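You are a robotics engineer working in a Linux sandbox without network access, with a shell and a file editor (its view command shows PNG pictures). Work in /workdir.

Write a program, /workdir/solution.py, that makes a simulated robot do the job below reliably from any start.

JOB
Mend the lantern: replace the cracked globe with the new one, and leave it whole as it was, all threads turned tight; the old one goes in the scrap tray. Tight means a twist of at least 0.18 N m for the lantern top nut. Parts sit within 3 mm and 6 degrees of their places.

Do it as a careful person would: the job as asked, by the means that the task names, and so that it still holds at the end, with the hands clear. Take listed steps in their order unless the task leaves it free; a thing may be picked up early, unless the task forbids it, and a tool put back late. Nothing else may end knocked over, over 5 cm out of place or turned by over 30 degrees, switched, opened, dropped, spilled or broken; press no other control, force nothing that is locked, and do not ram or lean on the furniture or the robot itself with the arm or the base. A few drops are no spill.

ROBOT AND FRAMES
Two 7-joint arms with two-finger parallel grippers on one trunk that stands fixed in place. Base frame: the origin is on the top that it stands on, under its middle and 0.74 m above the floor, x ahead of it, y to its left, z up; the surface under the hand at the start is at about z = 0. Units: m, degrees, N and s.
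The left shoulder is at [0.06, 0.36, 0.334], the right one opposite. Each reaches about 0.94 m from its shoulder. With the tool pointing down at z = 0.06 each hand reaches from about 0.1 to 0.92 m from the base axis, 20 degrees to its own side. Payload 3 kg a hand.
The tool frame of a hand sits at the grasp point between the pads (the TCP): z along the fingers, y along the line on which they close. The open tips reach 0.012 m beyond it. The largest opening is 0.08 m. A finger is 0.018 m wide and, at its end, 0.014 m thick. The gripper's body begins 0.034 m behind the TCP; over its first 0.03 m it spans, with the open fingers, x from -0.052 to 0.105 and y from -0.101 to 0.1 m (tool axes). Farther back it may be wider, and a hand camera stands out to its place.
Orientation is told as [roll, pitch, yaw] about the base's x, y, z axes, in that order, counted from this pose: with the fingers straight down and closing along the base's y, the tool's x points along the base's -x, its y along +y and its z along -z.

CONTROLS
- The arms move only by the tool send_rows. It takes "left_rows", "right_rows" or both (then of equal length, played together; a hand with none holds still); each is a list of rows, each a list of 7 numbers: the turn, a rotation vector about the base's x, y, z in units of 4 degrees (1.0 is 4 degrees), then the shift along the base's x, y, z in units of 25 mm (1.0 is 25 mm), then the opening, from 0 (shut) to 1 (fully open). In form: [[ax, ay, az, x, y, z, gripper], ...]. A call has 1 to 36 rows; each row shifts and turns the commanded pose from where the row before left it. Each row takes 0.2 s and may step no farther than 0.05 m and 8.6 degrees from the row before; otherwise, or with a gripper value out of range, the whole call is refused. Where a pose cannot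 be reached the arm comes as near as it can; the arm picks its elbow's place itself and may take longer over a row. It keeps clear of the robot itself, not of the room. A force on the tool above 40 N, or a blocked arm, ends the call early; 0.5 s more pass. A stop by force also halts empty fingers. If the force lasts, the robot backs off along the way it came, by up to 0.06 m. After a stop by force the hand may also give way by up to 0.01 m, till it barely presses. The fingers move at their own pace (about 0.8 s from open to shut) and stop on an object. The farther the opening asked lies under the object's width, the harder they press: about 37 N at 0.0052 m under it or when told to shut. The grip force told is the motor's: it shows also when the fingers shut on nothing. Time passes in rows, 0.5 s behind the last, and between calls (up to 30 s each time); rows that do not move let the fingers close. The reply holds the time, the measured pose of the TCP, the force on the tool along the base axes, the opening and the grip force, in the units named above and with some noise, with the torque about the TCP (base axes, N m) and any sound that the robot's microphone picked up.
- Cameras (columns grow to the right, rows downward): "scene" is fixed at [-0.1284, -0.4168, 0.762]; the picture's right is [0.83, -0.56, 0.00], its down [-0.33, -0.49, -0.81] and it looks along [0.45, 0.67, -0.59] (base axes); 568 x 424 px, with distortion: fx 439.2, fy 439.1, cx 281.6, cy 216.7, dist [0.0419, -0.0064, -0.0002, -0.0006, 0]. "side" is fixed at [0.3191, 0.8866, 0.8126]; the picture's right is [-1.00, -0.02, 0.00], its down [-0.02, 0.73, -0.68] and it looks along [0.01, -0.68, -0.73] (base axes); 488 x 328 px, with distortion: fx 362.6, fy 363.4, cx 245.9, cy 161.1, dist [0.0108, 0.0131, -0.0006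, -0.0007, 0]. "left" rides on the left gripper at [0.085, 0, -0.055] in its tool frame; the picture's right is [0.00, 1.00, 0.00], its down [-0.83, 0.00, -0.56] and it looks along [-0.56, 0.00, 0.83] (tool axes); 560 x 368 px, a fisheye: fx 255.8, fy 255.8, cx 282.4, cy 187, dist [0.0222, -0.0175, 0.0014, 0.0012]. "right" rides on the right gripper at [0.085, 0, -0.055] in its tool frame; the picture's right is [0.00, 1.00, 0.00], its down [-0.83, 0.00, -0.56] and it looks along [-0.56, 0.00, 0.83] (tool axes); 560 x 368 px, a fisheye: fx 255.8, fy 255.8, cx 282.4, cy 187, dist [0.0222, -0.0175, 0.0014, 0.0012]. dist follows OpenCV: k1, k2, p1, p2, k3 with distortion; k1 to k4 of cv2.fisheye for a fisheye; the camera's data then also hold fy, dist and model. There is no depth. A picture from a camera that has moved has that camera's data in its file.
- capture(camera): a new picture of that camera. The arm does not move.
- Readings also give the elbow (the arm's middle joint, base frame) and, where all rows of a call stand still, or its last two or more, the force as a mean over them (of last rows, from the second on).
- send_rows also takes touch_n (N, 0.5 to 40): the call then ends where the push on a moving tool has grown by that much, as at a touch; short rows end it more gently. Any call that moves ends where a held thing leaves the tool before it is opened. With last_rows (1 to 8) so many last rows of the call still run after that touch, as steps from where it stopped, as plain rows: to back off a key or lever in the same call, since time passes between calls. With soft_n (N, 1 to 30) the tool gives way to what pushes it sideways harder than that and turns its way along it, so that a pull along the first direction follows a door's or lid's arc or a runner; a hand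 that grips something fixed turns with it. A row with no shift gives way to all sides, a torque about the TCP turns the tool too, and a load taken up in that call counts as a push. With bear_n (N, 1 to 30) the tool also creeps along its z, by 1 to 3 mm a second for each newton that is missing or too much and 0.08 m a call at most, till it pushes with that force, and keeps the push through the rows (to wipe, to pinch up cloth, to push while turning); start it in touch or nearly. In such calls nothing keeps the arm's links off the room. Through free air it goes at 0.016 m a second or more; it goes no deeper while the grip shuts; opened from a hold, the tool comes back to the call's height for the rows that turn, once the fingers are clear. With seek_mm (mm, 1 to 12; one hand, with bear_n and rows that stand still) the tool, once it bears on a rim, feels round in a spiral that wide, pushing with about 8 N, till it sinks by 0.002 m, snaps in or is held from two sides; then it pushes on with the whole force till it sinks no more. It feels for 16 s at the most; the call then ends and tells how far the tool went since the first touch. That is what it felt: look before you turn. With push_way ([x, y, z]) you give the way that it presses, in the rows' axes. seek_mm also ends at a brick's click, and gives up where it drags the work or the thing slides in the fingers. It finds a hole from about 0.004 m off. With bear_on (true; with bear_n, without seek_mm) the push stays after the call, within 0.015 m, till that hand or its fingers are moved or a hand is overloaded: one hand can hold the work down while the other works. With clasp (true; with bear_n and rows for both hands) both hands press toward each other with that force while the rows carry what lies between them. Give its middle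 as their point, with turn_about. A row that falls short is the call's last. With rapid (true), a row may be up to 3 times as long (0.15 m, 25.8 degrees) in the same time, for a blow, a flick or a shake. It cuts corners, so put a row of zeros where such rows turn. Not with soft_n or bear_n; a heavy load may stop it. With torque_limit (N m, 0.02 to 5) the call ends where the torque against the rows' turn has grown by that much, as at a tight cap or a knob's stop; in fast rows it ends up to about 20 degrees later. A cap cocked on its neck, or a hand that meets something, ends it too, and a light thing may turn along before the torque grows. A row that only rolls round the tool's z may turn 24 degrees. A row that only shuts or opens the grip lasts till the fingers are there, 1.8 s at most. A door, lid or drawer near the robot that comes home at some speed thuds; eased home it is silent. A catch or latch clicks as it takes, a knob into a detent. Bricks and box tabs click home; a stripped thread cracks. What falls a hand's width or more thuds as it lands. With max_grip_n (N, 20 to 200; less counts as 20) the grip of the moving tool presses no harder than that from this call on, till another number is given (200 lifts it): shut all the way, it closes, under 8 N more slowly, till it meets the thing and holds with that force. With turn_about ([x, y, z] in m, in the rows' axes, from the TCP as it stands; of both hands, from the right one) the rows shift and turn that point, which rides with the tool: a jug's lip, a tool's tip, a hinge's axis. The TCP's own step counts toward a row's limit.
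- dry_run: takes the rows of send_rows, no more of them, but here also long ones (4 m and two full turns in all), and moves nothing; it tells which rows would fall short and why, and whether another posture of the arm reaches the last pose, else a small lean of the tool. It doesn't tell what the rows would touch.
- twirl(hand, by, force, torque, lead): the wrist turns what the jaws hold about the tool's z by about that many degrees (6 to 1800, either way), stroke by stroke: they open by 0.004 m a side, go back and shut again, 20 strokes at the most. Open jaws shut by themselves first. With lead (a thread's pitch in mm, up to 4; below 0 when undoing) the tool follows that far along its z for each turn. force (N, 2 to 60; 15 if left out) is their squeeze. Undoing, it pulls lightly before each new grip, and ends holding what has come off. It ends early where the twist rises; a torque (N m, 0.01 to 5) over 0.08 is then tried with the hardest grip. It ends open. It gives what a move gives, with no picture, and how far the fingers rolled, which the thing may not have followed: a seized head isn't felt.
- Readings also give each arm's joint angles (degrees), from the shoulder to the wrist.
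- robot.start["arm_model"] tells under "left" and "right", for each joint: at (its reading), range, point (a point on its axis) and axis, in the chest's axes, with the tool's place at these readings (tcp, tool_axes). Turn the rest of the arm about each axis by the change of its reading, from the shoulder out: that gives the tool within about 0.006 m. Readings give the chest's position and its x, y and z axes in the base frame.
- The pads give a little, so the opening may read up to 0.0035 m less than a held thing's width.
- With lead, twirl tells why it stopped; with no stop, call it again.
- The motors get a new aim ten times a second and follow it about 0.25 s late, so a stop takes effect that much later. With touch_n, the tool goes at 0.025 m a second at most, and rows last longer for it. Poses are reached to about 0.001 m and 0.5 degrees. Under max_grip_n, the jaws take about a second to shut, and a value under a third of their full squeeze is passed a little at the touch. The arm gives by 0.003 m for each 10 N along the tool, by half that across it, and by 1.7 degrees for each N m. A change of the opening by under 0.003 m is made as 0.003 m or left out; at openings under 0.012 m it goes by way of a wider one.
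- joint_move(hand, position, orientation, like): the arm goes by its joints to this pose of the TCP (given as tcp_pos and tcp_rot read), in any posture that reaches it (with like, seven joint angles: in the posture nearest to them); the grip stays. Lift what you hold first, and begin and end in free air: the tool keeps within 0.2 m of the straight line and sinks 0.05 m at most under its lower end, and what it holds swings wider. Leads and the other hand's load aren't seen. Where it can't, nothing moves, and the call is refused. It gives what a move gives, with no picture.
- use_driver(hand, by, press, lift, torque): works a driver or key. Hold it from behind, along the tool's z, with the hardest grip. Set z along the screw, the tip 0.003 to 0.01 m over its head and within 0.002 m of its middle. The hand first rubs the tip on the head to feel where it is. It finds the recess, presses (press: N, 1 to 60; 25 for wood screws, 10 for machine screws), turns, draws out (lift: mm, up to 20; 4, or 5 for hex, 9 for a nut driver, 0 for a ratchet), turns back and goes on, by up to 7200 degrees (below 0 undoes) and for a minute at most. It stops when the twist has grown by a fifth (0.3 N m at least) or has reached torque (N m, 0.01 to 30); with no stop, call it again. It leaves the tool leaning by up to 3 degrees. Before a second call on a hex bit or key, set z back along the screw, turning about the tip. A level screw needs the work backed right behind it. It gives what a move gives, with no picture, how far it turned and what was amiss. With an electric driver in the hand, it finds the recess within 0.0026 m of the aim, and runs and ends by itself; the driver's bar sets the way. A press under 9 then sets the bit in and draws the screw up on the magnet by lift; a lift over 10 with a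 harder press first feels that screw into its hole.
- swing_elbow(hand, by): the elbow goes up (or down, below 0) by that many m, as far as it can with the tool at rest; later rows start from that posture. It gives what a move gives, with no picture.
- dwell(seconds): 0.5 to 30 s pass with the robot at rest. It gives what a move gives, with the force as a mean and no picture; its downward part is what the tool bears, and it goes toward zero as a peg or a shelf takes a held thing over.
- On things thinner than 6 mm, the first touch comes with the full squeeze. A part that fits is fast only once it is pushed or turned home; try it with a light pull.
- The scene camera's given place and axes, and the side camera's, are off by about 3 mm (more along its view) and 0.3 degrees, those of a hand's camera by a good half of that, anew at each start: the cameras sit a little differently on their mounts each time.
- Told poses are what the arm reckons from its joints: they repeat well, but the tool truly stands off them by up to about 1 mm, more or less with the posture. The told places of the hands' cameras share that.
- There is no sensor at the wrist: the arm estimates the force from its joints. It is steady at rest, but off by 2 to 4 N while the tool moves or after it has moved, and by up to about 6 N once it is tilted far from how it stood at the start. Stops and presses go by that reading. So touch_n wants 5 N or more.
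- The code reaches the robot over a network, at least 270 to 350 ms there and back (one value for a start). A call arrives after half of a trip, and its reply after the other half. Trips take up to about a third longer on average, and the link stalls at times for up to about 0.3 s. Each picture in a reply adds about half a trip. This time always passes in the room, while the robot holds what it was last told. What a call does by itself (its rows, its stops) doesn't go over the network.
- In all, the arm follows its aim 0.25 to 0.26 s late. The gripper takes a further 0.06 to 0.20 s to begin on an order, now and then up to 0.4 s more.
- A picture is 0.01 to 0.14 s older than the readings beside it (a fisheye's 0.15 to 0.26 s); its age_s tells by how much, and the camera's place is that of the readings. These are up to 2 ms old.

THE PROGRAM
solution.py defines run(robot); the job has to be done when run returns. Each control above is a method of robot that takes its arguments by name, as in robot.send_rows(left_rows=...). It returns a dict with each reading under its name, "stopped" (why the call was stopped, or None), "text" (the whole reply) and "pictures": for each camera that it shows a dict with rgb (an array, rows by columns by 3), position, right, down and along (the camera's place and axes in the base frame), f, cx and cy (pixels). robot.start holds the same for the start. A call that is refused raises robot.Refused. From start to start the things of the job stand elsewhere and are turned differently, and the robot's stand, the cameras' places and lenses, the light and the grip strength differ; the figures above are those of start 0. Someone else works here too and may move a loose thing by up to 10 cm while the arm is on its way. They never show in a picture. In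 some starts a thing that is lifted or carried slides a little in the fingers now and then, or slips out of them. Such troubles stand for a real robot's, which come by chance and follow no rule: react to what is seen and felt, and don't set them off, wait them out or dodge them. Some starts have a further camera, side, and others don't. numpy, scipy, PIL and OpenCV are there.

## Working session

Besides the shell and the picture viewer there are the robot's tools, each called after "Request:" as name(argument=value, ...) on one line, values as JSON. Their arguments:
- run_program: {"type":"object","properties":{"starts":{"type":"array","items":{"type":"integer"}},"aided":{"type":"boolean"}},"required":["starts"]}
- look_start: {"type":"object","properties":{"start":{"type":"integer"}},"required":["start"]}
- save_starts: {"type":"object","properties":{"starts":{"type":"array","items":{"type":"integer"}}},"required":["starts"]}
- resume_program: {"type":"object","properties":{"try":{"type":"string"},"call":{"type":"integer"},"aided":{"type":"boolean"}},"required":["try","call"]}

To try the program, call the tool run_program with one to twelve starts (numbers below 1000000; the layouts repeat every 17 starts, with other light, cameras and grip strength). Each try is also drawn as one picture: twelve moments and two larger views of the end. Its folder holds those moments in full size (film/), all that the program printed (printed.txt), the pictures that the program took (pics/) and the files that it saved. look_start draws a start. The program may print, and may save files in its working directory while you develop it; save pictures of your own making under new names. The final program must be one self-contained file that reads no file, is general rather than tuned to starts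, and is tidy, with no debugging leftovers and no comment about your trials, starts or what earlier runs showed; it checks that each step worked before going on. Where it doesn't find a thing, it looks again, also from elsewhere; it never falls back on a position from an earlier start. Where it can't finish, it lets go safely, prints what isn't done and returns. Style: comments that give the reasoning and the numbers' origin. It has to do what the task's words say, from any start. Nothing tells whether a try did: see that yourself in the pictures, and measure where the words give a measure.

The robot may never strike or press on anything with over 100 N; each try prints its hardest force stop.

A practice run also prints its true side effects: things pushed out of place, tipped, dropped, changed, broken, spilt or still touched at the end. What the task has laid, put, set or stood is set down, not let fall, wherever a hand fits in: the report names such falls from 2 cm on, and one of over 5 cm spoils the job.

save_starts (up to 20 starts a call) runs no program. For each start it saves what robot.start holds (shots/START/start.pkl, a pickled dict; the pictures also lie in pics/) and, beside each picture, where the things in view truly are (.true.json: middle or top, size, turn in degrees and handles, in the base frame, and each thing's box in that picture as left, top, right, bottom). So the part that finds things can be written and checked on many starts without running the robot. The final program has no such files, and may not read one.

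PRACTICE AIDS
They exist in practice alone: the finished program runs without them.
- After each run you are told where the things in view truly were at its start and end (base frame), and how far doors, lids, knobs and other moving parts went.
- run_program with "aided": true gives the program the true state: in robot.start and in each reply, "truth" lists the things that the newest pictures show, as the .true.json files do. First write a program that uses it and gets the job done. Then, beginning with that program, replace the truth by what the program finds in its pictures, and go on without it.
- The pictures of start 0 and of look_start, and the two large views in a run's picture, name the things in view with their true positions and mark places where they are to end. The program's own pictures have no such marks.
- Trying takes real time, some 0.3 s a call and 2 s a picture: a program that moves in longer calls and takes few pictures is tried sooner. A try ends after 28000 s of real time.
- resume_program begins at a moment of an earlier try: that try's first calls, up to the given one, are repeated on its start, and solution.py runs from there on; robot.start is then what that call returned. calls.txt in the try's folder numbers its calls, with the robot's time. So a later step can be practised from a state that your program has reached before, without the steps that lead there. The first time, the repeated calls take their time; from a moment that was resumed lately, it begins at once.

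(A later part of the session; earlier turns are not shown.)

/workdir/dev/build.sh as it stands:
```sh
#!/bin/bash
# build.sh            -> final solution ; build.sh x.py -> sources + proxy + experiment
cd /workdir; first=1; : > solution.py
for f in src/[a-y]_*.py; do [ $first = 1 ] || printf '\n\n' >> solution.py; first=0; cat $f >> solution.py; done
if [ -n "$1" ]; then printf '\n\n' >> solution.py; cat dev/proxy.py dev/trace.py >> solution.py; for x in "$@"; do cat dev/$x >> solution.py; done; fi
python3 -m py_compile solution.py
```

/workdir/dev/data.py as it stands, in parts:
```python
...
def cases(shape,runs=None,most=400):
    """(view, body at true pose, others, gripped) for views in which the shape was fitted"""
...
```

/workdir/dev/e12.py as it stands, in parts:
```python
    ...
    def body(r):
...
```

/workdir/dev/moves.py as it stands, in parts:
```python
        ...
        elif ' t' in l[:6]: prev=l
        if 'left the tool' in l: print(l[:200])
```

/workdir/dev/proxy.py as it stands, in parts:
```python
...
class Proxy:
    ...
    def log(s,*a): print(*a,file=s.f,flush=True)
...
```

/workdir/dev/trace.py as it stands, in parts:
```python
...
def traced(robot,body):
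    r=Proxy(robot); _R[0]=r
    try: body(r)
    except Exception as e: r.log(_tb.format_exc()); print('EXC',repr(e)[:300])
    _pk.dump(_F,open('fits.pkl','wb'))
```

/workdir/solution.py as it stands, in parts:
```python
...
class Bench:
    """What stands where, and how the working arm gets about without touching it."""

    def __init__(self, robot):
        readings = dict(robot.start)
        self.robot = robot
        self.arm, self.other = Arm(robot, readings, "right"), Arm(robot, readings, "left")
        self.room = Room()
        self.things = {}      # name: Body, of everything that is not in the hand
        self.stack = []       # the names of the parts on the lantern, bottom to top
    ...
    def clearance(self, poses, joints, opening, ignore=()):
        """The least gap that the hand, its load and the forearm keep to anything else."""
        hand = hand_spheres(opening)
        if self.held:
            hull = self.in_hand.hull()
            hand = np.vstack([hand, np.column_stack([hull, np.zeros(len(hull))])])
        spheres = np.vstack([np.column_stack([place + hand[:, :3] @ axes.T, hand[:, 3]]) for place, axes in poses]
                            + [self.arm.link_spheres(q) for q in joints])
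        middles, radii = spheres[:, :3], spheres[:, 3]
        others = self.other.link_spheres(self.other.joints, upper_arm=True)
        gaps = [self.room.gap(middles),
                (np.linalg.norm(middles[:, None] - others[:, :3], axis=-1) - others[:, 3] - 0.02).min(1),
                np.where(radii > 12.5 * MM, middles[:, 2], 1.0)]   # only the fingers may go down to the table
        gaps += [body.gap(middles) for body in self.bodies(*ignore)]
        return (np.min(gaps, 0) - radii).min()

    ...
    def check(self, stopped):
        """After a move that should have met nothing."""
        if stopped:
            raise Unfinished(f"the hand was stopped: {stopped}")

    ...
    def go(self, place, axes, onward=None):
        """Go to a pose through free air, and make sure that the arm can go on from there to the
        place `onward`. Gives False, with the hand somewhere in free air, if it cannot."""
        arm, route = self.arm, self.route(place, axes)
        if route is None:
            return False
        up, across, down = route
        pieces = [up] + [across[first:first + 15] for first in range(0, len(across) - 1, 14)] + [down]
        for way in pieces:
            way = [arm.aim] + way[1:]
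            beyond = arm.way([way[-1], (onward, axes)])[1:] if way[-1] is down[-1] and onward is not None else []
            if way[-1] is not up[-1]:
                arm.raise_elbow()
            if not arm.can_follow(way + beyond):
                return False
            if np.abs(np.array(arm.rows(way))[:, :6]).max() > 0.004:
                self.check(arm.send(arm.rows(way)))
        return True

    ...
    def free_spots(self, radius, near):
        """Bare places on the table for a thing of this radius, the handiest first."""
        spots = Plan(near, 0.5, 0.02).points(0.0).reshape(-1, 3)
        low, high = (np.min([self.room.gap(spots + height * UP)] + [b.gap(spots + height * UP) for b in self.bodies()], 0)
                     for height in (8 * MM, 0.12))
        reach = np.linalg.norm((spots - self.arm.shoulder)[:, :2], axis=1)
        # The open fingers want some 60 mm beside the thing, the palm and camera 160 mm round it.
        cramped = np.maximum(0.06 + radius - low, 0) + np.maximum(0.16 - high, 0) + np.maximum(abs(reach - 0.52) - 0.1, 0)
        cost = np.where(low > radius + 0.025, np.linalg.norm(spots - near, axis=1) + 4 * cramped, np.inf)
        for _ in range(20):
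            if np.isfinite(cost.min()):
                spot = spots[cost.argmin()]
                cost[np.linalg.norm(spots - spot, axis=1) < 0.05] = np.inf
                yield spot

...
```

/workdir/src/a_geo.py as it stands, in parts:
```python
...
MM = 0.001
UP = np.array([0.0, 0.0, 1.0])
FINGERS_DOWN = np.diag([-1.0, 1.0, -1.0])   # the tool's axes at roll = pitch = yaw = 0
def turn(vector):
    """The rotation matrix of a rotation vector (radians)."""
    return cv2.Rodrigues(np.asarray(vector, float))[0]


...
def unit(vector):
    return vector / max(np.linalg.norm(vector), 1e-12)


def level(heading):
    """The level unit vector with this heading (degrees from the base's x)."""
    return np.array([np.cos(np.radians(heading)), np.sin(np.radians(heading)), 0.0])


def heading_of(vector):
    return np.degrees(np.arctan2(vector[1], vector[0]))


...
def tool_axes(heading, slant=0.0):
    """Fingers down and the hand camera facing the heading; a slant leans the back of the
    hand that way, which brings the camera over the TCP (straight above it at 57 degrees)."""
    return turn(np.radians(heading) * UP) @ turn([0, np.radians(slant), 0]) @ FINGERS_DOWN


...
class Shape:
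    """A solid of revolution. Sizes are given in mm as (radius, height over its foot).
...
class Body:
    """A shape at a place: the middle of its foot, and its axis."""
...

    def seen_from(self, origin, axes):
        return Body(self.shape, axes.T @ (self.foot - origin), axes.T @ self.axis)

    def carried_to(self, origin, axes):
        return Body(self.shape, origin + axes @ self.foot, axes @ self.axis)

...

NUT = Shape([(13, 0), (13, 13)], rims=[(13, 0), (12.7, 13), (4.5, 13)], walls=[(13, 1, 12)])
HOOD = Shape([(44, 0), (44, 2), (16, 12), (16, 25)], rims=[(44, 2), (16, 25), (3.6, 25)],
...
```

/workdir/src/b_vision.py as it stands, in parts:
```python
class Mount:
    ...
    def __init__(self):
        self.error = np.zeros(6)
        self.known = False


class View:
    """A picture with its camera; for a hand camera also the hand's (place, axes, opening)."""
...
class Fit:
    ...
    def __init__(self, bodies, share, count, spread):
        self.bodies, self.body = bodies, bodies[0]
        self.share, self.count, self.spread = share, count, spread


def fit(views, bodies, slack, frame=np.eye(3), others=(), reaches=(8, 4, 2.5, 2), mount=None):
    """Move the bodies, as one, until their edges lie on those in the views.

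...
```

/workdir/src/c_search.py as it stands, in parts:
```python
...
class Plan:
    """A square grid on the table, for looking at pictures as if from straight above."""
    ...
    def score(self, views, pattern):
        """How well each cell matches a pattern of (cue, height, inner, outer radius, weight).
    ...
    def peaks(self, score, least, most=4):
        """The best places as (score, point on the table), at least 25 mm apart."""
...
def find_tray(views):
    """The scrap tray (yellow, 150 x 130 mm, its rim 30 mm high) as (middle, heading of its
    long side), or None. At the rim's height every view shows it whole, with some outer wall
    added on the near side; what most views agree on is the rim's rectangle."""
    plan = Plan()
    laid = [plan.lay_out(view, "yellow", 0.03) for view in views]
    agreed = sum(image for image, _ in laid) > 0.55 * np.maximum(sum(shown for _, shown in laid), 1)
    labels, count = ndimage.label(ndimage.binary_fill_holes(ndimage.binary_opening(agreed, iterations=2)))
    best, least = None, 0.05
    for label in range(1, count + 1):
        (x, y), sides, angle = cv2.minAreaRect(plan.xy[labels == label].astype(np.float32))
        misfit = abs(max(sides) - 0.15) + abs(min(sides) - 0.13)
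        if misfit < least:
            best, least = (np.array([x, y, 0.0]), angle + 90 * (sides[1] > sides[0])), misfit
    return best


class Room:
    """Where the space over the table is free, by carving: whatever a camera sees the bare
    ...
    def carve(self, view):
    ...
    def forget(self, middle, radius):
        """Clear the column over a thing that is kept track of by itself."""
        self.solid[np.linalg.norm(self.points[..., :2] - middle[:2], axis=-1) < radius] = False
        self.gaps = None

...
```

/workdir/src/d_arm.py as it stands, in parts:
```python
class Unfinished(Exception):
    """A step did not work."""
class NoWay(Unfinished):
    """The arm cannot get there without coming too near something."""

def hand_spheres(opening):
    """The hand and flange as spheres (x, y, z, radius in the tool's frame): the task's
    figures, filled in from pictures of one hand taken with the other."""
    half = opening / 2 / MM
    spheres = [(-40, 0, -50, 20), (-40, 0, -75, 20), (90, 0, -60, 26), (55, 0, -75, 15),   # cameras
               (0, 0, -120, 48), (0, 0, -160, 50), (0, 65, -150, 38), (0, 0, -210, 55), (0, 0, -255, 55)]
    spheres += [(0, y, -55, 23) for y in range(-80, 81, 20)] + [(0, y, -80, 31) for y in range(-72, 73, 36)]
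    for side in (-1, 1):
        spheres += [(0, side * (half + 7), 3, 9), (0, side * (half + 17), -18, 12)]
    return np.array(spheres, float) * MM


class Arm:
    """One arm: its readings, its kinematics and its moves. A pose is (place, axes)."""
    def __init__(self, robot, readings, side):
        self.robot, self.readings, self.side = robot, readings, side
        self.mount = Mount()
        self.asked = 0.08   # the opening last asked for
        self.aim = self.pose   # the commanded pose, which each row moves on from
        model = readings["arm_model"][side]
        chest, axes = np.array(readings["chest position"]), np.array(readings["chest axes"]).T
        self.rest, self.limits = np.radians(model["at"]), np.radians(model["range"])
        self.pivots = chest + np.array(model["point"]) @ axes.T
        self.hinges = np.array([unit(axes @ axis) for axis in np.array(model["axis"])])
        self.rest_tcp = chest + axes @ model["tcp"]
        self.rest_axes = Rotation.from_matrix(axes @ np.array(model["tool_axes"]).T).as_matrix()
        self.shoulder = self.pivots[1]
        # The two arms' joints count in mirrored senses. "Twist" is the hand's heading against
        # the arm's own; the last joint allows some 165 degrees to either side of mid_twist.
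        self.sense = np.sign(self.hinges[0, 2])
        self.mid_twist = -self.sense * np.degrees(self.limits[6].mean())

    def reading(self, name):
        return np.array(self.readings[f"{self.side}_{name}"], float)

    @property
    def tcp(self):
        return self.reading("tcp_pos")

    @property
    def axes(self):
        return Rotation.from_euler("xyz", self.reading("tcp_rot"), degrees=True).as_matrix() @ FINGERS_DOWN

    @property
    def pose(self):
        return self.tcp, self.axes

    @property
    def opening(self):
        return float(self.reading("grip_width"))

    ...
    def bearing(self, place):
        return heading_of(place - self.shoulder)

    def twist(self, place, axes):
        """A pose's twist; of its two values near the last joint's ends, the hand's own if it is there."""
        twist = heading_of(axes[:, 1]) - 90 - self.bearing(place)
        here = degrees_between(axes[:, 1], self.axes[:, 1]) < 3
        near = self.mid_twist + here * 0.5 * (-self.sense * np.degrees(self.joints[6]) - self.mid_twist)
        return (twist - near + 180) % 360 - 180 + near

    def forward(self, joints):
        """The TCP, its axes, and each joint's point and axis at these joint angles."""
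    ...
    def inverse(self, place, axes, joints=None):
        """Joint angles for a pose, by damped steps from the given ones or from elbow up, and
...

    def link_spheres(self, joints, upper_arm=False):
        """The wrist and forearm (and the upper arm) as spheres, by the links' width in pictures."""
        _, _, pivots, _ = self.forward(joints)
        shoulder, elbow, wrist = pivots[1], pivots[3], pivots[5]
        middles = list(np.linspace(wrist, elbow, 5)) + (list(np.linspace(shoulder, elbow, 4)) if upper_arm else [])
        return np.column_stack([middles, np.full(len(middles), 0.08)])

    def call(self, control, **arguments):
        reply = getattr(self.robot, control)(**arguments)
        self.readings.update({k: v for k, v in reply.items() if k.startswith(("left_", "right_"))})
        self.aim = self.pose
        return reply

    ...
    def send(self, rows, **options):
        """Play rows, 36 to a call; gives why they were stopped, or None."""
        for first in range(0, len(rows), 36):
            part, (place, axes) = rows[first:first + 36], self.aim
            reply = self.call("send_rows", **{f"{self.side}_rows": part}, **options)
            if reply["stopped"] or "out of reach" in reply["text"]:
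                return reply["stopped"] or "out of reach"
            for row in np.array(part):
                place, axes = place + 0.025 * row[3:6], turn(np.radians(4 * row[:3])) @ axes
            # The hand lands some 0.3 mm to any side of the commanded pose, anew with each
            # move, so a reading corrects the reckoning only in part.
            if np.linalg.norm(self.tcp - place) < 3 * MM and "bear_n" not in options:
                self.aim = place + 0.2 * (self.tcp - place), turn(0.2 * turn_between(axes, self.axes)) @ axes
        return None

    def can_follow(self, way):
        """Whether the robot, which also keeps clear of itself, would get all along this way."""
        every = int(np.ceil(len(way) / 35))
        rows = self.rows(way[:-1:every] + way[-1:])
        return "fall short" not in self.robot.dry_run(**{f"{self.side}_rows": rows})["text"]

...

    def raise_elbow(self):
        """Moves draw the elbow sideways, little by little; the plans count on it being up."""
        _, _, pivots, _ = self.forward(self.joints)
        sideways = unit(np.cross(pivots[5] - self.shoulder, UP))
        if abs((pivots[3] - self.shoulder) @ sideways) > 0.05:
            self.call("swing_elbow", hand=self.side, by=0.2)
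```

```bash
cd /workdir && cp -r src dev/src_old && python3 - <<'EOF'
import re
p='src/a_geo.py'; s=open(p).read()
i=s.index('NUT = Shape(')
s=s[:i]+'''# The parts' sizes, measured in close pictures taken with the hand camera from many sides.
NUT = Shape([(12.85, 0), (12.85, 12.6), (12, 13)], walls=[(13, 1, 12)],
            rims=[(12.85, 0.1), (13, 12.6), (4.4, 13)])
HOOD = Shape([(43.9, 0), (43.9, 2.1), (15.9, 11), (15.9, 24.4), (15, 25)], walls=[(16, 13, 24)],
             rims=[(43.9, 2.1), (15.9, 11), (16.1, 24.4), (3.45, 25.1)])
RING = Shape([(24.5, 0), (24.5, 6), (29, 6), (29, 9), (22, 9), (22, 21)], walls=[(22, 10, 20)],
             rims=[(29, 9.2), (22, 21.2), (3.4, 21.2)])
NEW_GLOBE = Shape([(28, 0), (28, 70)], lines=[(26.9, 70.2)], bore=25.5, clear=True)
LYING_GLOBE = Shape([(28, 0), (28, 70)], lines=[(26.9, 0), (26.9, 70)], walls=[(28, 4, 66)], clear=True)
OLD_GLOBE = Shape([(28, 0), (28, 70)], rims=[(28, 70)], walls=[(28, 8, 68)], bore=25.5)
BASE = Shape([(60.5, 0), (60.5, 34.4), (50.5, 47.5), (13, 56), (13, 73), (34.3, 73), (34.3, 83), (3, 83), (3, 197)],
             rims=[(60.6, 34.4), (50.5, 47.6), (34.4, 83.2), (31.1, 83)], walls=[(3, 150, 195)])
TRAY = Shape([(100, 0), (100, 30)], clear=True)   # the circle round it; it hides nothing
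ROD_TOP = BASE.height
TRAY_FLOOR = 4 * MM


class Part:
    """A part of the lantern: its shape, the height of its foot in the whole lantern, and how it
    is held: the TCP's height over its foot and its width there (all mm), the hand's slant
    (degrees) and the most that the fingers may squeeze (N; 200 is no limit)."""

    def __init__(self, shape, seat, grip, width, slant=0.0, force=200):
        self.shape, self.seat, self.grip, self.width = shape, seat * MM, grip * MM, width * MM
        self.slant, self.force = slant, force


# The fingertips, 12 mm beyond the TCP, stay some 2 mm over whatever lies under them. The ring is
# held a little higher, or the rod would meet the palm. The rod stands 50 mm out of a globe, so
# a globe is held at a slant that lets the rod pass the palm, and, being glass, gently.
PARTS = {
    "nut": Part(NUT, 187, 13.7, 25),
    "hood": Part(HOOD, 162, 25.2, 32),
    "ring": Part(RING, 141, 24.5, 44),
    "old globe": Part(OLD_GLOBE, 77, 58, 56, slant=45, force=20),
    "new globe": Part(NEW_GLOBE, 77, 58, 56, slant=45, force=20),
}
MENDED = ["new globe", "ring", "hood", "nut"]   # bottom to top, as the leaflet lists them
'''
s=s.replace('''    def seen_from(self, origin, axes):''','''    @property
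    def lying(self):
        return self.lean > 45

    def shifted(self, shift):
        return Body(self.shape, self.foot + shift, self.axis)

    def seen_from(self, origin, axes):''')
open(p,'w').write(s)

p='src/b_vision.py'; s=open(p).read()
s+='''

def best_fit(views, bodies, slack, shifts, **options):
    """An edge can settle on its neighbour's, so the fit is begun from several places, until
    one finds 70 % of the edges (a right fit finds 60 to 95 %, a wrong one under 40 %)."""
    best = None
    for shift in shifts:
        found = fit(views, [body.shifted(shift) for body in bodies], slack, **options)
        if best is None or found.share > best.share:
            best = found
        if best.share > 0.7:
            break
    return best
'''
s=s.replace("""        self.error = np.zeros(6)
        self.known = False""","""        self.error = np.zeros(6)
        self.known = False""")
open(p,'w').write(s)

p='src/d_arm.py'; s=open(p).read()
s=s.replace('''        self.aim = self.pose   # the commanded pose, which each row moves on from
''','''        self.aim = self.pose   # the commanded pose, which each row moves on from
        self.sunk = 0.0   # how far under that the hand is commanded in order to press
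''')
s=s.replace('''    def link_spheres(self, joints, upper_arm=False):
        """The wrist and forearm (and the upper arm) as spheres, by the links' width in pictures."""
        _, _, pivots, _ = self.forward(joints)
        shoulder, elbow, wrist = pivots[1], pivots[3], pivots[5]
        middles = list(np.linspace(wrist, elbow, 5)) + (list(np.linspace(shoulder, elbow, 4)) if upper_arm else [])
        return''','''    def link_spheres(self, joints, whole=False):
        """The wrist and forearm, or the whole arm, as spheres, by the links' width in pictures."""
        _, _, pivots, _ = self.forward(joints)
        shoulder, elbow, wrist = pivots[1], pivots[3], pivots[5]
        middles = list(np.linspace(wrist, elbow, 5))
        if whole:
            middles += [*np.linspace(elbow, shoulder, 5), *np.linspace(shoulder, shoulder * [1, 1, 0.4], 5)]
        return''')
s=s.replace('''            if reply["stopped"] or "out of reach" in reply["text"]:
                return''','''            if reply["stopped"] or "out of reach" in reply["text"]:
                self.sunk = 0.0   # a stop makes the measured pose the commanded one
                return''')
s=s.replace('''            if np.linalg.norm(self.tcp - place) < 3 * MM and "bear_n" not in options:
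                self.aim''','''            if np.linalg.norm(self.tcp - place) < 3 * MM:
                self.aim''')
s=s.replace('''    def raise_elbow(self):''','''    def press(self, force):
        """Bear straight down with about this force, or with 0 stop doing so. The arm is a spring
        of 0.3 mm per N, and the pads give another millimetre."""
        depth = (0.3 * force + 1) * MM * (force > 0)
        count = int(np.ceil(abs(depth - self.sunk) / (3 * MM)))
        rows = [[0, 0, 0, 0, 0, (self.sunk - depth) / max(count, 1) / 0.025, self.asked / 0.08]] * count
        aim, self.sunk = self.aim, depth
        stopped = self.send(rows)
        if not stopped:
            self.aim = aim
        return stopped

    def roll(self, degrees, rise=0.0):
        """Turn the hand about the vertical, anticlockwise from above, and raise it meanwhile."""
        count = int(np.ceil(abs(degrees) / 8))
        return self.send([[0, 0, degrees / count / 4, 0, 0, rise / count / 0.025, self.asked / 0.08]] * count)

    def change_posture(self, joints):
        """Go to these joint angles through free air; gives whether the robot could."""
        place, axes, _, _ = self.forward(joints)
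        angles = Rotation.from_matrix(axes @ FINGERS_DOWN).as_euler("xyz", degrees=True)
        try:
            return not self.call("joint_move", hand=self.side, position=place.tolist(), orientation=angles.tolist(),
                                 like=np.degrees(joints).tolist())["stopped"]
        except self.robot.Refused:
            return False

    def raise_elbow(self):''')
open(p,'w').write(s)
EOF
cat > src/e_bench.py <<'EOF'
class Bench:
    """What stands where, and how the working arm gets about without touching it."""

    def __init__(self, robot):
        readings = dict(robot.start)
        self.robot = robot
        self.arm, self.other = Arm(robot, readings, "left"), Arm(robot, readings, "right")
        self.room = Room()
        self.things = {}      # name: Body, of everything that is not in the hand
        self.stack = []       # the names of the parts on the lantern, bottom to top
        self.missing = None   # the name of a thing that is not where it was
        self.held = None      # the name of the part in the hand
        self.in_hand = None   # its Body in the tool's frame
        self.held_width = 0.0

    @property
    def load(self):
        return self.in_hand.carried_to(*self.arm.pose)

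    def bodies(self, *but):
        return [body for name, body in self.things.items() if name not in but]

    def clearance(self, poses, joints, opening, ignore=()):
        """The least gap that the hand, its load and the forearm keep to anything else."""
        hand = hand_spheres(opening)
        if self.held:
            hull = self.in_hand.hull()
            hand = np.vstack([hand, np.column_stack([hull, np.zeros(len(hull))])])
        spheres = np.vstack([np.column_stack([place + hand[:, :3] @ axes.T, hand[:, 3]]) for place, axes in poses]
                            + [self.arm.link_spheres(angles) for angles in joints])
        middles, radii = spheres[:, :3], spheres[:, 3]
        others = self.other.link_spheres(self.other.joints, whole=True)
        gaps = [self.room.gap(middles),
                # The robot itself keeps its arms some 20 mm apart.
                (np.linalg.norm(middles[:, None] - others[:, :3], axis=-1) - others[:, 3] - 0.02).min(1),
                np.where(radii > 12.5 * MM, middles[:, 2], 1.0)]   # only the fingers may go down to the table
        gaps += [body.gap(middles) for body in self.bodies(*ignore)]
        return (np.min(gaps, 0) - radii).min()

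    def rate(self, pose, rise, opening, ignore=()):
        """How well the hand can come straight down to a pose from `rise` above it, from 0 to 2:
        by the room left in the joints (full marks at 25 degrees) and round the hand (at 40 mm).
        Below 0 if it will not do."""
        poses = [(pose[0] + share * rise * UP, pose[1]) for share in (0, 0.4, 1)]
        joints, margin = [None], 25.0
        for place, axes in poses:
            angles, room = self.arm.inverse(place, axes, joints[-1])
            joints.append(angles)
            margin = min(margin, room)
            if margin < 4:
                return -1.0
        gap = self.clearance(poses, joints[1:], opening, ignore)
        return margin / 25 + min(gap / 0.04, 1) if gap > 3 * MM else -1.0

    def headings(self, place):
        """The headings that the last joint allows the hand at a place, 15 degrees apart."""
        return self.arm.bearing(place) + self.arm.mid_twist + np.arange(-135, 136, 15)

    def routes(self, place, axes):
        """Ways to a pose, each as (up, across, down): across at the lowest height that keeps 20 mm
        from everything. Later ones go by a handy midway point, or lean their ups and downs
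        away from the other arm, whose shoulder overhangs its foot."""
        arm = self.arm
        start, start_axes = arm.aim
        midway = arm.shoulder + 0.45 * unit((start + place - 2 * arm.shoulder) * [1, 1, 0])
        midway_axes = turn(np.radians(arm.bearing(midway) + arm.mid_twist + 90 - heading_of(axes[:, 1])) * UP) @ axes

        def over(point, height, lean):
            away = (point - self.other.shoulder) * [1, 1, 0]
            return point + (height - point[2]) * (UP + lean * unit(away) * (np.linalg.norm(away) < 0.35))

        def gap(way):
            return self.clearance(way, [arm.inverse(*pose)[0] for pose in way[::3]], arm.opening)

        for lean, detour in [(0, False), (0.4, False), (0, True), (0.4, True), (1, False), (1, True)]:
            for height in np.arange(max(start[2], place[2]), 0.52, 0.025):
                ends = [(over(start, height, lean), start_axes), (over(place, height, lean), axes)]
                across = arm.way([ends[0], *[(np.r_[midway[:2], height], midway_axes)] * detour, ends[1]])
                if gap(across) > 0.02:
                    up, down = arm.way([arm.aim, ends[0]]), arm.way([ends[1], (place, axes)])
                    # Next to a thing there is little room to begin with; it only must not get less.
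                    if all(gap(leg) > min(gap(end) - MM, 5 * MM) for leg, end in ((up, up[:1]), (down, down[-1:]))):
                        yield up, across, down
                    break

    def go(self, place, axes, onward=None):
        """Go to a pose through free air, and make sure that the arm can go on from there to the
        place `onward`. Gives False, with the hand somewhere in free air, if it cannot.

        The elbow drifts on a long way, so the way is tried out and gone piece by piece."""
        arm = self.arm
        for up, across, down in self.routes(place, axes):
            pieces = [up] + [across[first:first + 19] for first in range(0, len(across) - 1, 18)] + [down]
            if not arm.can_follow(up + pieces[1][1:]):
                continue
            for piece in pieces:
                if piece is not up:
                    arm.raise_elbow()
                way = [arm.aim] + piece[1:]
                beyond = arm.way([way[-1], (onward, axes)])[1:] if piece is down and onward is not None else []
                moves = np.abs(np.array(arm.rows(way))[:, :6]).max() > 0.03
                if (moves or beyond) and piece is not up and not arm.can_follow(way + beyond):
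                    return False
                if moves:
                    self.check(arm.send(arm.rows(way)))
            return True
        return False

    def hover(self, poses, rise, opening, ignore=()):
        """Bring the hand to `rise` above the best of these poses, and give that pose. Less
        turning counts as a little better."""
        arm = self.arm
        worths = [self.rate(pose, rise, opening, ignore) for pose in poses]
        ranked = sorted((abs(arm.twist(*poses[i]) - arm.twist(*arm.aim)) / 900 - worth, i)
                        for i, worth in enumerate(worths) if worth > 0)
        for _, i in ranked[:6]:
            place, axes = poses[i]
            if self.go(place + rise * UP, axes, onward=place):
                return place, axes
        raise NoWay(f"the {arm.side} hand finds no clear way to {np.round(poses[0][0], 2)}")

    def check(self, stopped, touch=False):
        """After a move: the load must still be held, and only an expected touch may have stopped it."""
        if self.held and ("left the tool" in (stopped or "") or self.arm.opening < self.held_width - 5 * MM):
            name, self.held = self.held, None
            self.things[name] = Body(PARTS[name].shape, self.load.middle * [1, 1, 0])
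            self.missing = name
            raise Unfinished(f"the {name} slipped out of the fingers")
        if stopped and not (touch and "force" in stopped):
            raise Unfinished(f"the hand was stopped: {stopped}")

    def move(self, place=None, axes=None, **options):
        self.check(self.arm.move(place, axes, **options))

    def rise(self, height, step=0.01):
        self.move(self.arm.aim[0] + height * UP, step=step)

    def free_spots(self, radius, near):
        """Bare places on the table for a thing of this radius, the handiest first."""
        spots = Plan(near, 0.5, 0.02).points(0.0).reshape(-1, 3)
        low, high = (np.min([self.room.gap(points)] + [body.gap(points) for body in self.bodies()], 0)
                     for points in (spots + 8 * MM * UP, spots + 0.12 * UP))
        reach, apart = (np.linalg.norm((spots - arm.shoulder)[:, :2], axis=1) for arm in (self.arm, self.other))
        # The open fingers want some 60 mm beside the thing, the palm and camera 160 mm round it,
        # and the wrist 300 mm from the other arm; the arm is at ease 0.42 to 0.62 m from its shoulder.
        cramped = np.maximum([0.06 + radius - low, 0.16 - high, 0.3 - apart, abs(reach - 0.52) - 0.1], 0).sum(0)
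        cost = np.where(low > radius + 0.025, np.linalg.norm(spots - near, axis=1) + 4 * cramped, np.inf)
        for _ in range(12):
            if np.isfinite(cost.min()):
                spot = spots[cost.argmin()]
                cost[np.linalg.norm(spots - spot, axis=1) < 0.05] = np.inf
                yield spot

    def station(self, bearing, distance, height=0.38):
        """A pose high over the table with the camera looking down: so far from the shoulder, in
        a direction counted from straight ahead towards the other arm."""
        heading = self.arm.sense * bearing
        return self.arm.shoulder * [1, 1, 0] + distance * level(heading) + height * UP, tool_axes(heading, 27)

    def change_arms(self):
        """Put the working arm away and take the other. Stretched up and back to its own side,
        an arm takes the least room from the other one."""
        self.go(*self.station(-15, 0.42, 0.42))
        if self.arm.tcp[2] < 0.35 or not any(self.arm.change_posture(np.radians([back, 20, 0, 30, 0, 130, 0]))
                                             for back in (-120, -90, -60)):
            raise NoWay(f"the {self.arm.side} arm cannot make way")
        self.arm, self.other = self.other, self.arm
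        if self.arm.tcp[2] > 0.55 and not self.arm.change_posture(self.arm.inverse(*self.station(0, 0.45, 0.45))[0]):
            raise NoWay(f"the {self.arm.side} arm cannot come back")
EOF
cat > dev/t9.py <<'EOF'
exec(open('/workdir/dev/data.py').read())
# resting fits from displaced starts with the new shapes
rng=np.random.default_rng(0)
SH=[0*UP]+[5*MM*level(h) for h in(0,90,180,270)]
for shape in('BASE','NUT','HOOD','RING','NEW_GLOBE','OLD_GLOBE'):
    C=[c for c in cases(shape) if c[1].rest]; R=[]
    for v,b,o in C:
        u=v.rgb; v.rgb=u.astype(np.float32); B=[b]
        if shape=='BASE':
            on=[x for x in o if x.shape in(RING,HOOD) and x.rest and x.foot[2]>.1]; B+=on; o=[x for x in o if x not in on]
        d=rng.uniform(0,6)*MM*level(rng.uniform(0,360))
        f=best_fit([v],[x.shifted(d) for x in B],[.01,.01,.0006,0,0,0],SH,others=o,reaches=(12,6,3,2))
        d=rng.uniform(30,80)*MM*level(rng.uniform(0,360))
        g=best_fit([v],[x.shifted(d) for x in B],[.01,.01,.0006,0,0,0],SH,others=o,reaches=(12,6,3,2))
        e=(f.body.foot-b.foot)*1e3; far=np.linalg.norm(g.body.foot-b.foot)>.004
        R.append([*e,f.share,g.share*far]); v.rgb=u
        if np.hypot(*e[:2])>2.6 or f.share<.55 or g.share*far>.35: print('  ',v.tag,e,'%.2f %d wrong %.2f %d'%(f.share,f.count,g.share*far,g.count))
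    R=np.array(R); print(shape,len(R),'mean',R.mean(0),'sd',R.std(0))
EOF
mv src/f_job.py dev/f_job_old.py; python3 dev/t9.py
```

```text
   start10:216 [ 0.21  2.   -0.48] 0.77 344 wrong 0.36 324
   start14:247 [1.36 2.32 0.23] 0.87 322 wrong 0.35 436
   _start4:112 [ 1.43  2.18 -0.15] 0.81 441 wrong 0.22 444
   _start9:226 [ 1.26 -0.43  0.11] 0.88 397 wrong 0.37 397
BASE 87 mean [ 0.02 -0.   -0.27  0.81  0.2 ] sd [0.84 1.35 0.43 0.05 0.07]
   start14:69 [ 0.22  1.87 -0.32] 0.94 98 wrong 0.44 80
   _start4:69 [ 0.09  2.26 -0.03] 0.86 97 wrong 0.41 105
NUT 22 mean [ 0.15 -0.01 -0.07  0.89  0.19] sd [0.77 1.24 0.25 0.06 0.11]
   _start1:110 [-1.13  0.69  0.36] 0.91 158 wrong 0.40 99
   _start8:234 [ 4.36  8.99 -0.2 ] 0.21 222 wrong 0.06 224
HOOD 38 mean [ 0.15  0.33 -0.05  0.87  0.21] sd [1.03 1.76 0.35 0.12 0.08]
   start10:135 [-0.29  1.08 -0.68] 0.96 134 wrong 0.38 98
   start10:232 [ 0.3   1.83 -0.32] 0.97 147 wrong 0.39 51
   start13:200 [-12.22   0.68   1.09] 0.92 209 wrong 0.06 175
   start14:136 [-0.01  0.83 -0.05] 0.95 130 wrong 0.46 81
   _start8:228 [ 0.08 -1.04  0.  ] 0.00 0 wrong 0.00 0
   _start9:140 [1.82 0.44 0.06] 0.97 133 wrong 0.53 38
RING 40 mean [-0.34  0.02  0.14  0.91  0.2 ] sd [2.08 1.14 0.38 0.15 0.12]
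   start10:182 [2.83 0.35 0.89] 0.57 120 wrong 0.31 70
   _start8:191 [-0.1  -0.91  0.46] 0.93 84 wrong 0.37 19
NEW_GLOBE 34 mean [0.17 0.03 0.21 0.89 0.1 ] sd [0.9  1.3  0.28 0.15 0.08]
   start14:159 [-0.75  2.88  0.15] 0.74 68 wrong 0.30 61
   _start6:156 [-2.65 -3.59  0.2 ] 0.62 66 wrong 0.27 66
   _start8:163 [ 1.59 -3.04 -0.53] 0.72 68 wrong 0.13 76
   _start8:167 [-0.25 -0.85  0.3 ] 0.98 82 wrong 0.37 46
OLD_GLOBE 17 mean [-0.2  -0.38 -0.19  0.83  0.21] sd [1.22 1.81 0.67 0.13 0.08]
```

```bash
cd /workdir && sed -i 's/OLD_GLOBE = Shape(\[(28, 0), (28, 70)\], rims=\[(28, 70)\]/OLD_GLOBE = Shape([(28, 0), (28, 70)], rims=[(28, 70), (25.7, 70)]/' src/a_geo.py && cat > src/f_sight.py <<'EOF'
RESTING = [0.01, 0.01, 0.6 * MM, 0, 0, 0]   # a fit's slack for a thing on its support; z for the arm's own error
ROLLING = [0.01, 0.01, 0.6 * MM, 0, 0, 0.25]   # for a tube on its side, which may also point anywhere
ASKEW = [3 * MM, 3 * MM, 4 * MM, 0.06, 0.06, 0]   # for a part that may not be down in its seat
AROUND = [0 * UP] + [5 * MM * level(heading) for heading in (0, 90, 180, 270)]

# What each thing looks like from above, as (cue, height, inner and outer radius, weight).
LOOKS = {
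    "base": [("teal", 0.04, 0.04, 0.055, 1.0), ("teal", 0.03, 0.07, 0.08, -0.5)],
    "nut": [("yellow", 0.012, 0, 0.011, 1.0), ("yellow", 0.012, 0.025, 0.035, -1.0)],
    "hood": [("teal", 0.006, 0.008, 0.04, 1.0), ("teal", 0.006, 0.05, 0.06, -1.0)],
    "ring": [("grey", 0.021, 0.005, 0.02, 1.0), ("grey", 0.012, 0.04, 0.05, -1.0)],
    "old globe": [("soot", 0.035, 0, 0.026, 1.0), ("soot", 0.035, 0.06, 0.07, -1.0)],
    "new globe": [("line", 0.07, 0.0255, 0.028, 1.0), ("line", 0.07, 0, 0.021, -0.7),
                  ("line", 0.07, 0.033, 0.04, -0.5)],
    "lying globe": [("glass", 0.028, 0, 0.026, 1.0), ("glass", 0.028, 0.05, 0.06, -1.0)],
}
# Where to look from, as (bearing, distance): the first four cover the middle of the table.
STATIONS = [(30, 0.51), (50, 0.4), (62, 0.6), (47, 0.67), (0, 0.4), (0, 0.65), (28, 0.76), (-30, 0.45), (80, 0.42)]


class Lookout(Bench):
    """Finding things, and keeping track of them."""

    def look(self):
        view = self.arm.look()
        self.room.carve(view)
        return view

    def in_the_way(self, *but):
        return self.bodies(*but) + ([self.load] if self.held else [])

    @property
    def lantern(self):
        return self.things["base"].foot

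    def lantern_parts(self):
        """What a fit of the lantern goes by: not the nut, whose height varies, nor a globe, which has play."""
        return ["base"] + [name for name in self.stack if name in ("ring", "hood")]

    def shift_lantern(self, foot):
        shift = foot - self.lantern
        for name in ["base", *self.stack]:
            self.things[name] = self.things[name].shifted(shift)

    def seat_of(self, name):
        return self.lantern + PARTS[name].seat * UP

    def survey(self):
        """Look the table over with both hands' cameras, and find the lantern, the tray and the new globe."""
        for picture in self.robot.start["pictures"].values():
            if picture.get("model") != "fisheye":
                self.room.carve(View(picture))
        self.go(*self.station(-15, 0.42, 0.42))
        views = [self.look()]
        self.change_arms()
        self.stack = ["old globe", *MENDED[1:]]
        self.things["base"] = Body(BASE, 0 * UP)
        self.things.update({name: Body(PARTS[name].shape, self.seat_of(name)) for name in self.stack})
        stations = self.tour([self.station(*station) for station in STATIONS])
        views += [view for _, view in zip(range(4), stations)]
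        for name in ("base", "tray", "new globe"):
            while not self.spot(name, views):
                views.append(next(stations, None))
                if views[-1] is None:
                    raise Hopeless(f"the {name} is nowhere to be seen")
            body = self.things[name]
            self.room.forget(body.middle, body.shape.radius + 0.02)

    def tour(self, poses):
        """Pictures from those of these poses that the hand can get to."""
        for pose in poses:
            if self.rate(pose, 0, self.arm.opening) > 0 and self.go(*pose):
                yield self.look()

    def search(self):
        """Find the missing thing: from three sides over where it last was, then from all stations."""
        name, views = self.missing, []
        over = self.things[name].middle * [1, 1, 0] + 0.3 * UP
        near = [(over, tool_axes(self.arm.bearing(over) + self.arm.mid_twist + twist)) for twist in (0, 110, -110)]
        for view in self.tour(near + [self.station(*station) for station in STATIONS]):
            views.append(view)
            if len(views) > 1 and self.spot(name, views[-4:]):
                self.missing = None
                return
        raise Hopeless(f"the {name} is nowhere to be seen")

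    def spot(self, name, views):
        """Look for a thing all over the table: by its colours, then by its edges. Gives whether it was found."""
        if name == "tray":
            middle = find_tray(views)
            if middle is not None:
                self.things[name] = Body(TRAY, middle)
            return middle is not None
        plan, guesses = Plan(), []

        def places(look):
            return [place for _, place in plan.peaks(plan.score(views, LOOKS[look]), 0.3)]

        if name == "base":
            parts = [self.things[part] for part in self.lantern_parts()]
            guesses = [([body.shifted(place - self.lantern) for body in parts], RESTING) for place in places(name)]
        else:
            shape = PARTS[name].shape
            guesses = [([Body(shape, place)], RESTING[:2] + [2 * MM, 0, 0, 0]) for place in places(name)]
            if "globe" in name:
                shape = LYING_GLOBE if shape.clear else shape
                guesses += [([Body(shape, place + shape.radius * UP - shape.height / 2 * axis, axis)], ROLLING)
                            for place in places("lying globe" if shape.clear else name)
                            for axis in map(level, range(0, 180 if shape.clear else 360, 30))]
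            below = [part for part in self.stack if part != name]
            if name == ([part for part in MENDED if PARTS[part].seat > max([0] + [PARTS[b].seat for b in below])] + [0])[0] or name == "old globe" and not below:
                guesses.append(([Body(PARTS[name].shape, self.seat_of(name))], ASKEW))
        others = self.in_the_way(name, *(["base", *self.stack] if name == "base" else []))
        fits = [fit(views, bodies, slack, others=others, reaches=(12, 8, 4, 2.5, 2)) for bodies, slack in guesses]
        found = max(fits, key=lambda one: one.share * (one.count > 30), default=None)
        if found is None or not found.sure(0.45):
            return False
        if name == "base":
            self.shift_lantern(found.body.foot)
        else:
            self.things[name] = found.body
            self.stack = below + [name] * bool(found.body.middle[2] > 0.08)
        return True

    def lose(self, name):
        self.missing = name
        raise Unfinished(f"the {name} is not where it was")

    def sight_lantern(self, view):
        names = self.lantern_parts()
        found = best_fit([view], [self.things[name].shifted(-self.lantern[2] * UP) for name in names], RESTING, AROUND,
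                         others=self.in_the_way(*names), reaches=(12, 6, 3, 2))
        if not found.sure():
            self.lose("base")
        self.shift_lantern(found.body.foot)

    def sight(self, name, view, slack=RESTING):
        """Fit a part anew, near where it should be."""
        body = self.things[name]
        found = best_fit([view], [body], ROLLING if body.lying else slack, AROUND,
                         others=self.in_the_way(name), reaches=(12, 6, 3, 2))
        if not found.sure():
            self.lose(name)
        self.things[name] = found.body
        return found.body

    def calibrate(self):
        """Find how the working hand's camera truly sits. Seen from all sides and at a slant, the
        lantern only stands in one and the same place if the camera's error is allowed for."""
        arm = self.arm
        views = list(self.tour([(self.lantern + height * UP, tool_axes(arm.bearing(self.lantern) + arm.mid_twist + twist, slant))
                                for height, twist, slant in [(0.29, 0, 0), (0.245, -115, 0), (0.25, -45, 35), (0.24, -25, 0),
                                                             (0.24, 65, 0), (0.24, 135, 0), (0.25, 95, 30)]]))
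        if len(views) < 4:
            raise NoWay("the hand cannot get round the lantern")
        names = self.lantern_parts()
        found = fit(views, [self.things[name] for name in names], RESTING, others=self.in_the_way(*names),
                    reaches=(12, 8, 4, 2.5, 2, 2), mount=arm.mount)
        if not found.sure():
            arm.mount.error = np.zeros(6)
            self.lose("base")
        arm.mount.known = True
        self.shift_lantern(found.body.foot)
EOF
python3 - <<'EOF'
p='/workdir/src/b_vision.py'; s=open(p).read()
s=s.replace('''        self.share, self.count, self.spread = share, count, spread
''','''        self.share, self.count, self.spread = share, count, spread

    def sure(self, share=0.55):
        return self.share > share and self.count > 30
''')
open(p,'w').write(s)
p='/workdir/src/d_arm.py'; s=open(p).read()
s=s.replace('''

def hand_spheres''','''

class Hopeless(Exception):
    """Trying again would not help."""


def hand_spheres''',1)
open(p,'w').write(s)
p='/workdir/src/c_search.py'; s=open(p).read()
s=s.replace('''    """The scrap tray (yellow, 150 x 130 mm, its rim 30 mm high) as (middle, heading of its
    long side), or None. At the rim's height every view shows it whole, with some outer wall
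    added on the near side; what most views agree on is the rim's rectangle."""''','''    """The middle of the scrap tray (yellow, 150 x 130 mm, its rim 30 mm high), or None. At the
    rim's height every view shows it whole, with some outer wall added on the near side; what
    most views agree on is the rim's rectangle."""''')
s=s.replace("(x, y), sides, angle = cv2","(x, y), sides, _ = cv2").replace("best, least = (np.array([x, y, 0.0]), angle + 90 * (sides[1] > sides[0])), misfit","best, least = np.array([x, y, 0.0]), misfit")
open(p,'w').write(s)
EOF
cat > dev/e13.py <<'EOF'
def run(robot):
    def body(r):
        j=Lookout(r); j.survey(); r.log({n:(b.foot*1e3,b.axis) for n,b in j.things.items()}); j.calibrate(); r.log('mount',j.arm.mount.error*1e3)
        a=j.arm; ign=['base',*j.stack]
        def yaw(): T=r.truth; return 'nut %d hood %d base %d'%(T['lantern top nut']['yaw'],T['lantern hood']['yaw'],T['gas lantern base']['yaw'])
        def mz(): return r.last['right_moment'][2]
        def grip(z,tw):
            a.asked=0.04; ax=tool_axes(a.bearing(j.lantern)+tw); j.go(j.lantern+(z+0.04)*UP,ax); j.sight_lantern(j.look()); j.move(j.lantern+(z+0.04)*UP); j.move(j.lantern+z*UP,step=0.005,touch_n=8)
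        def steps(tag,d,n):
            for i in range(n):
                a.roll(d); r.log('MZ',tag,'%.2f'%mz(),'hand %.1f z %.4f Fz %.0f'%(r.last['right_tcp_rot'][2],a.tcp[2],r.last['right_force'][2]),yaw())
        grip(0.2035,0)
        steps('free+',6,12); steps('free-',-6,12); steps('free+',6,12); steps('free-',-6,12); 
        for i in range(6): steps('dither',0.7,1); steps('dither',-0.7,1)
        a.grip(0,200); a.press(25); steps('undo',6,25); a.press(0)
        for z in (0.2055,0.2035,0.202):
            a.grip(0.04); grip(z,150); a.grip(0); a.press(25); steps('tight%.4f'%z,-6,40); a.press(0); a.grip(0.04); j.look(); r.log('END',yaw())
            grip(0.2025,0); a.grip(0); a.press(25); steps('undo',6,22); a.press(0)
    traced(robot,body)
EOF
dev/build.sh e13.py && echo ok
```

```text
ok
```

Request:
run_program(starts=[3,14,5,12], aided=true)

```text
start 3: the program ran to its end; ended at 446 s after 418 calls; force stops 0; side effects: lamp nut is still touched; picture: runs/018_start3/film.png
truly, at the start (base frame, m): gas lantern base middle [0.378, 0.156, 0.099], turned -60.0 degrees; new globe middle [0.213, 0.275, 0.035], turned -71.0 degrees; lantern hood middle [0.378, 0.156, 0.174], turned -60.0 degrees; lantern top nut middle [0.378, 0.156, 0.193], turned -60.0 degrees; cracked globe middle [0.378, 0.156, 0.112], turned -60.0 degrees; scrap tray top [0.27, -0.06, 0.004], turned -90.0 degrees; leaflet middle [0.595, 0.45, 0.133], turned -95.0 degrees
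truly, at the end (base frame, m): gas lantern base middle [0.373, 0.156, 0.099], turned -104.0 degrees; new globe middle [0.213, 0.275, 0.035], turned -71.0 degrees; lantern hood middle [0.373, 0.155, 0.175], turned -103.0 degrees; lantern top nut middle [0.374, 0.155, 0.194], turned 9.0 degrees; cracked globe middle [0.374, 0.155, 0.112], turned -103.0 degrees; scrap tray top [0.27, -0.06, 0.004], turned -90.0 degrees; scrap tray middle [0.27, -0.06, 0.015], turned -90.0 degrees; leaflet middle [0.595, 0.45, 0.133], turned -95.0 degrees

start 14: the program ran to its end; ended at 437 s after 387 calls; force stops 0; side effects: none; picture: runs/018_start14/film.png
truly, at the start (base frame, m): gas lantern base middle [0.236, 0.13, 0.099], turned -114.0 degrees; new globe middle [0.267, 0.216, 0.035], turned -122.0 degrees; vent ring middle [0.236, 0.13, 0.152], turned -114.0 degrees; lantern hood middle [0.236, 0.13, 0.174], turned -114.0 degrees; lantern top nut middle [0.236, 0.13, 0.193], turned -114.0 degrees; cracked globe middle [0.236, 0.13, 0.112], turned -114.0 degrees; scrap tray top [0.22, -0.21, 0.004], turned -90.0 degrees; leaflet middle [0.516, 0.277, 0.133], turned -98.0 degrees
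truly, at the end (base frame, m): gas lantern base middle [0.276, 0.138, 0.099], turned 122.0 degrees; new globe middle [0.274, 0.228, 0.035], turned -114.0 degrees; vent ring middle [0.276, 0.139, 0.152], turned 123.0 degrees; lantern hood middle [0.276, 0.139, 0.174], turned 122.0 degrees; lantern top nut middle [0.276, 0.138, 0.193], turned 122.0 degrees; cracked globe middle [0.276, 0.138, 0.112], turned 122.0 degrees; scrap tray top [0.22, -0.21, 0.004], turned -90.0 degrees; leaflet middle [0.516, 0.277, 0.133], turned -98.0 degrees; scrap tray middle [0.22, -0.21, 0.015], turned -90.0 degrees
EXC Unfinished('the base is not where it was')

start 5: the program ran to its end; ended at 463 s after 416 calls; force stops 0; side effects: lamp nut is still touched; picture: runs/018_start5/film.png
truly, at the start (base frame, m): gas lantern base middle [0.548, 0.17, 0.099], turned 25.0 degrees; new globe middle [0.406, 0.009, 0.035], turned 64.0 degrees; lantern hood middle [0.548, 0.17, 0.174], turned 25.0 degrees; lantern top nut middle [0.548, 0.17, 0.193], turned 25.0 degrees; cracked globe middle [0.548, 0.17, 0.112], turned 25.0 degrees; scrap tray top [0.38, 0.31, 0.004], turned 90.0 degrees; scrap tray middle [0.38, 0.31, 0.015], turned 90.0 degrees
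truly, at the end (base frame, m): gas lantern base middle [0.559, 0.172, 0.099], turned -124.0 degrees; new globe middle [0.406, 0.009, 0.035], turned 64.0 degrees; lantern hood middle [0.559, 0.173, 0.175], turned -123.0 degrees; lantern top nut middle [0.559, 0.172, 0.194], turned -3.0 degrees; cracked globe middle [0.559, 0.172, 0.112], turned -124.0 degrees; scrap tray top [0.38, 0.31, 0.004], turned 90.0 degrees; scrap tray middle [0.38, 0.31, 0.015], turned 90.0 degrees; leaflet middle [0.179, -0.02, 0.133], turned 87.0 degrees

start 12: the program ran to its end; ended at 49 s after 39 calls; force stops 0; side effects: none; picture: runs/018_start12/film.png
truly, at the start (base frame, m): gas lantern base middle [0.193, 0.136, 0.099], turned -149.0 degrees; new globe middle [0.486, 0.175, 0.028], turned -11.0 degrees; vent ring middle [0.194, 0.136, 0.152], turned -150.0 degrees; lantern hood middle [0.193, 0.136, 0.175], turned -149.0 degrees; lantern top nut middle [0.193, 0.136, 0.193], turned -149.0 degrees; cracked globe middle [0.194, 0.136, 0.112], turned -150.0 degrees; scrap tray top [0.27, -0.16, 0.004], turned -90.0 degrees; leaflet middle [0.605, 0.242, 0.133], turned -81.0 degrees
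truly, at the end (base frame, m): gas lantern base middle [0.193, 0.136, 0.099], turned -149.0 degrees; new globe middle [0.486, 0.175, 0.028], turned -11.0 degrees; lantern hood middle [0.193, 0.136, 0.175], turned -149.0 degrees; lantern top nut middle [0.193, 0.136, 0.193], turned -149.0 degrees; cracked globe middle [0.194, 0.136, 0.112], turned -150.0 degrees; scrap tray top [0.27, -0.16, 0.004], turned -90.0 degrees; scrap tray middle [0.27, -0.16, 0.015], turned -90.0 degrees
EXC Hopeless('the new globe is nowhere to be seen')
```

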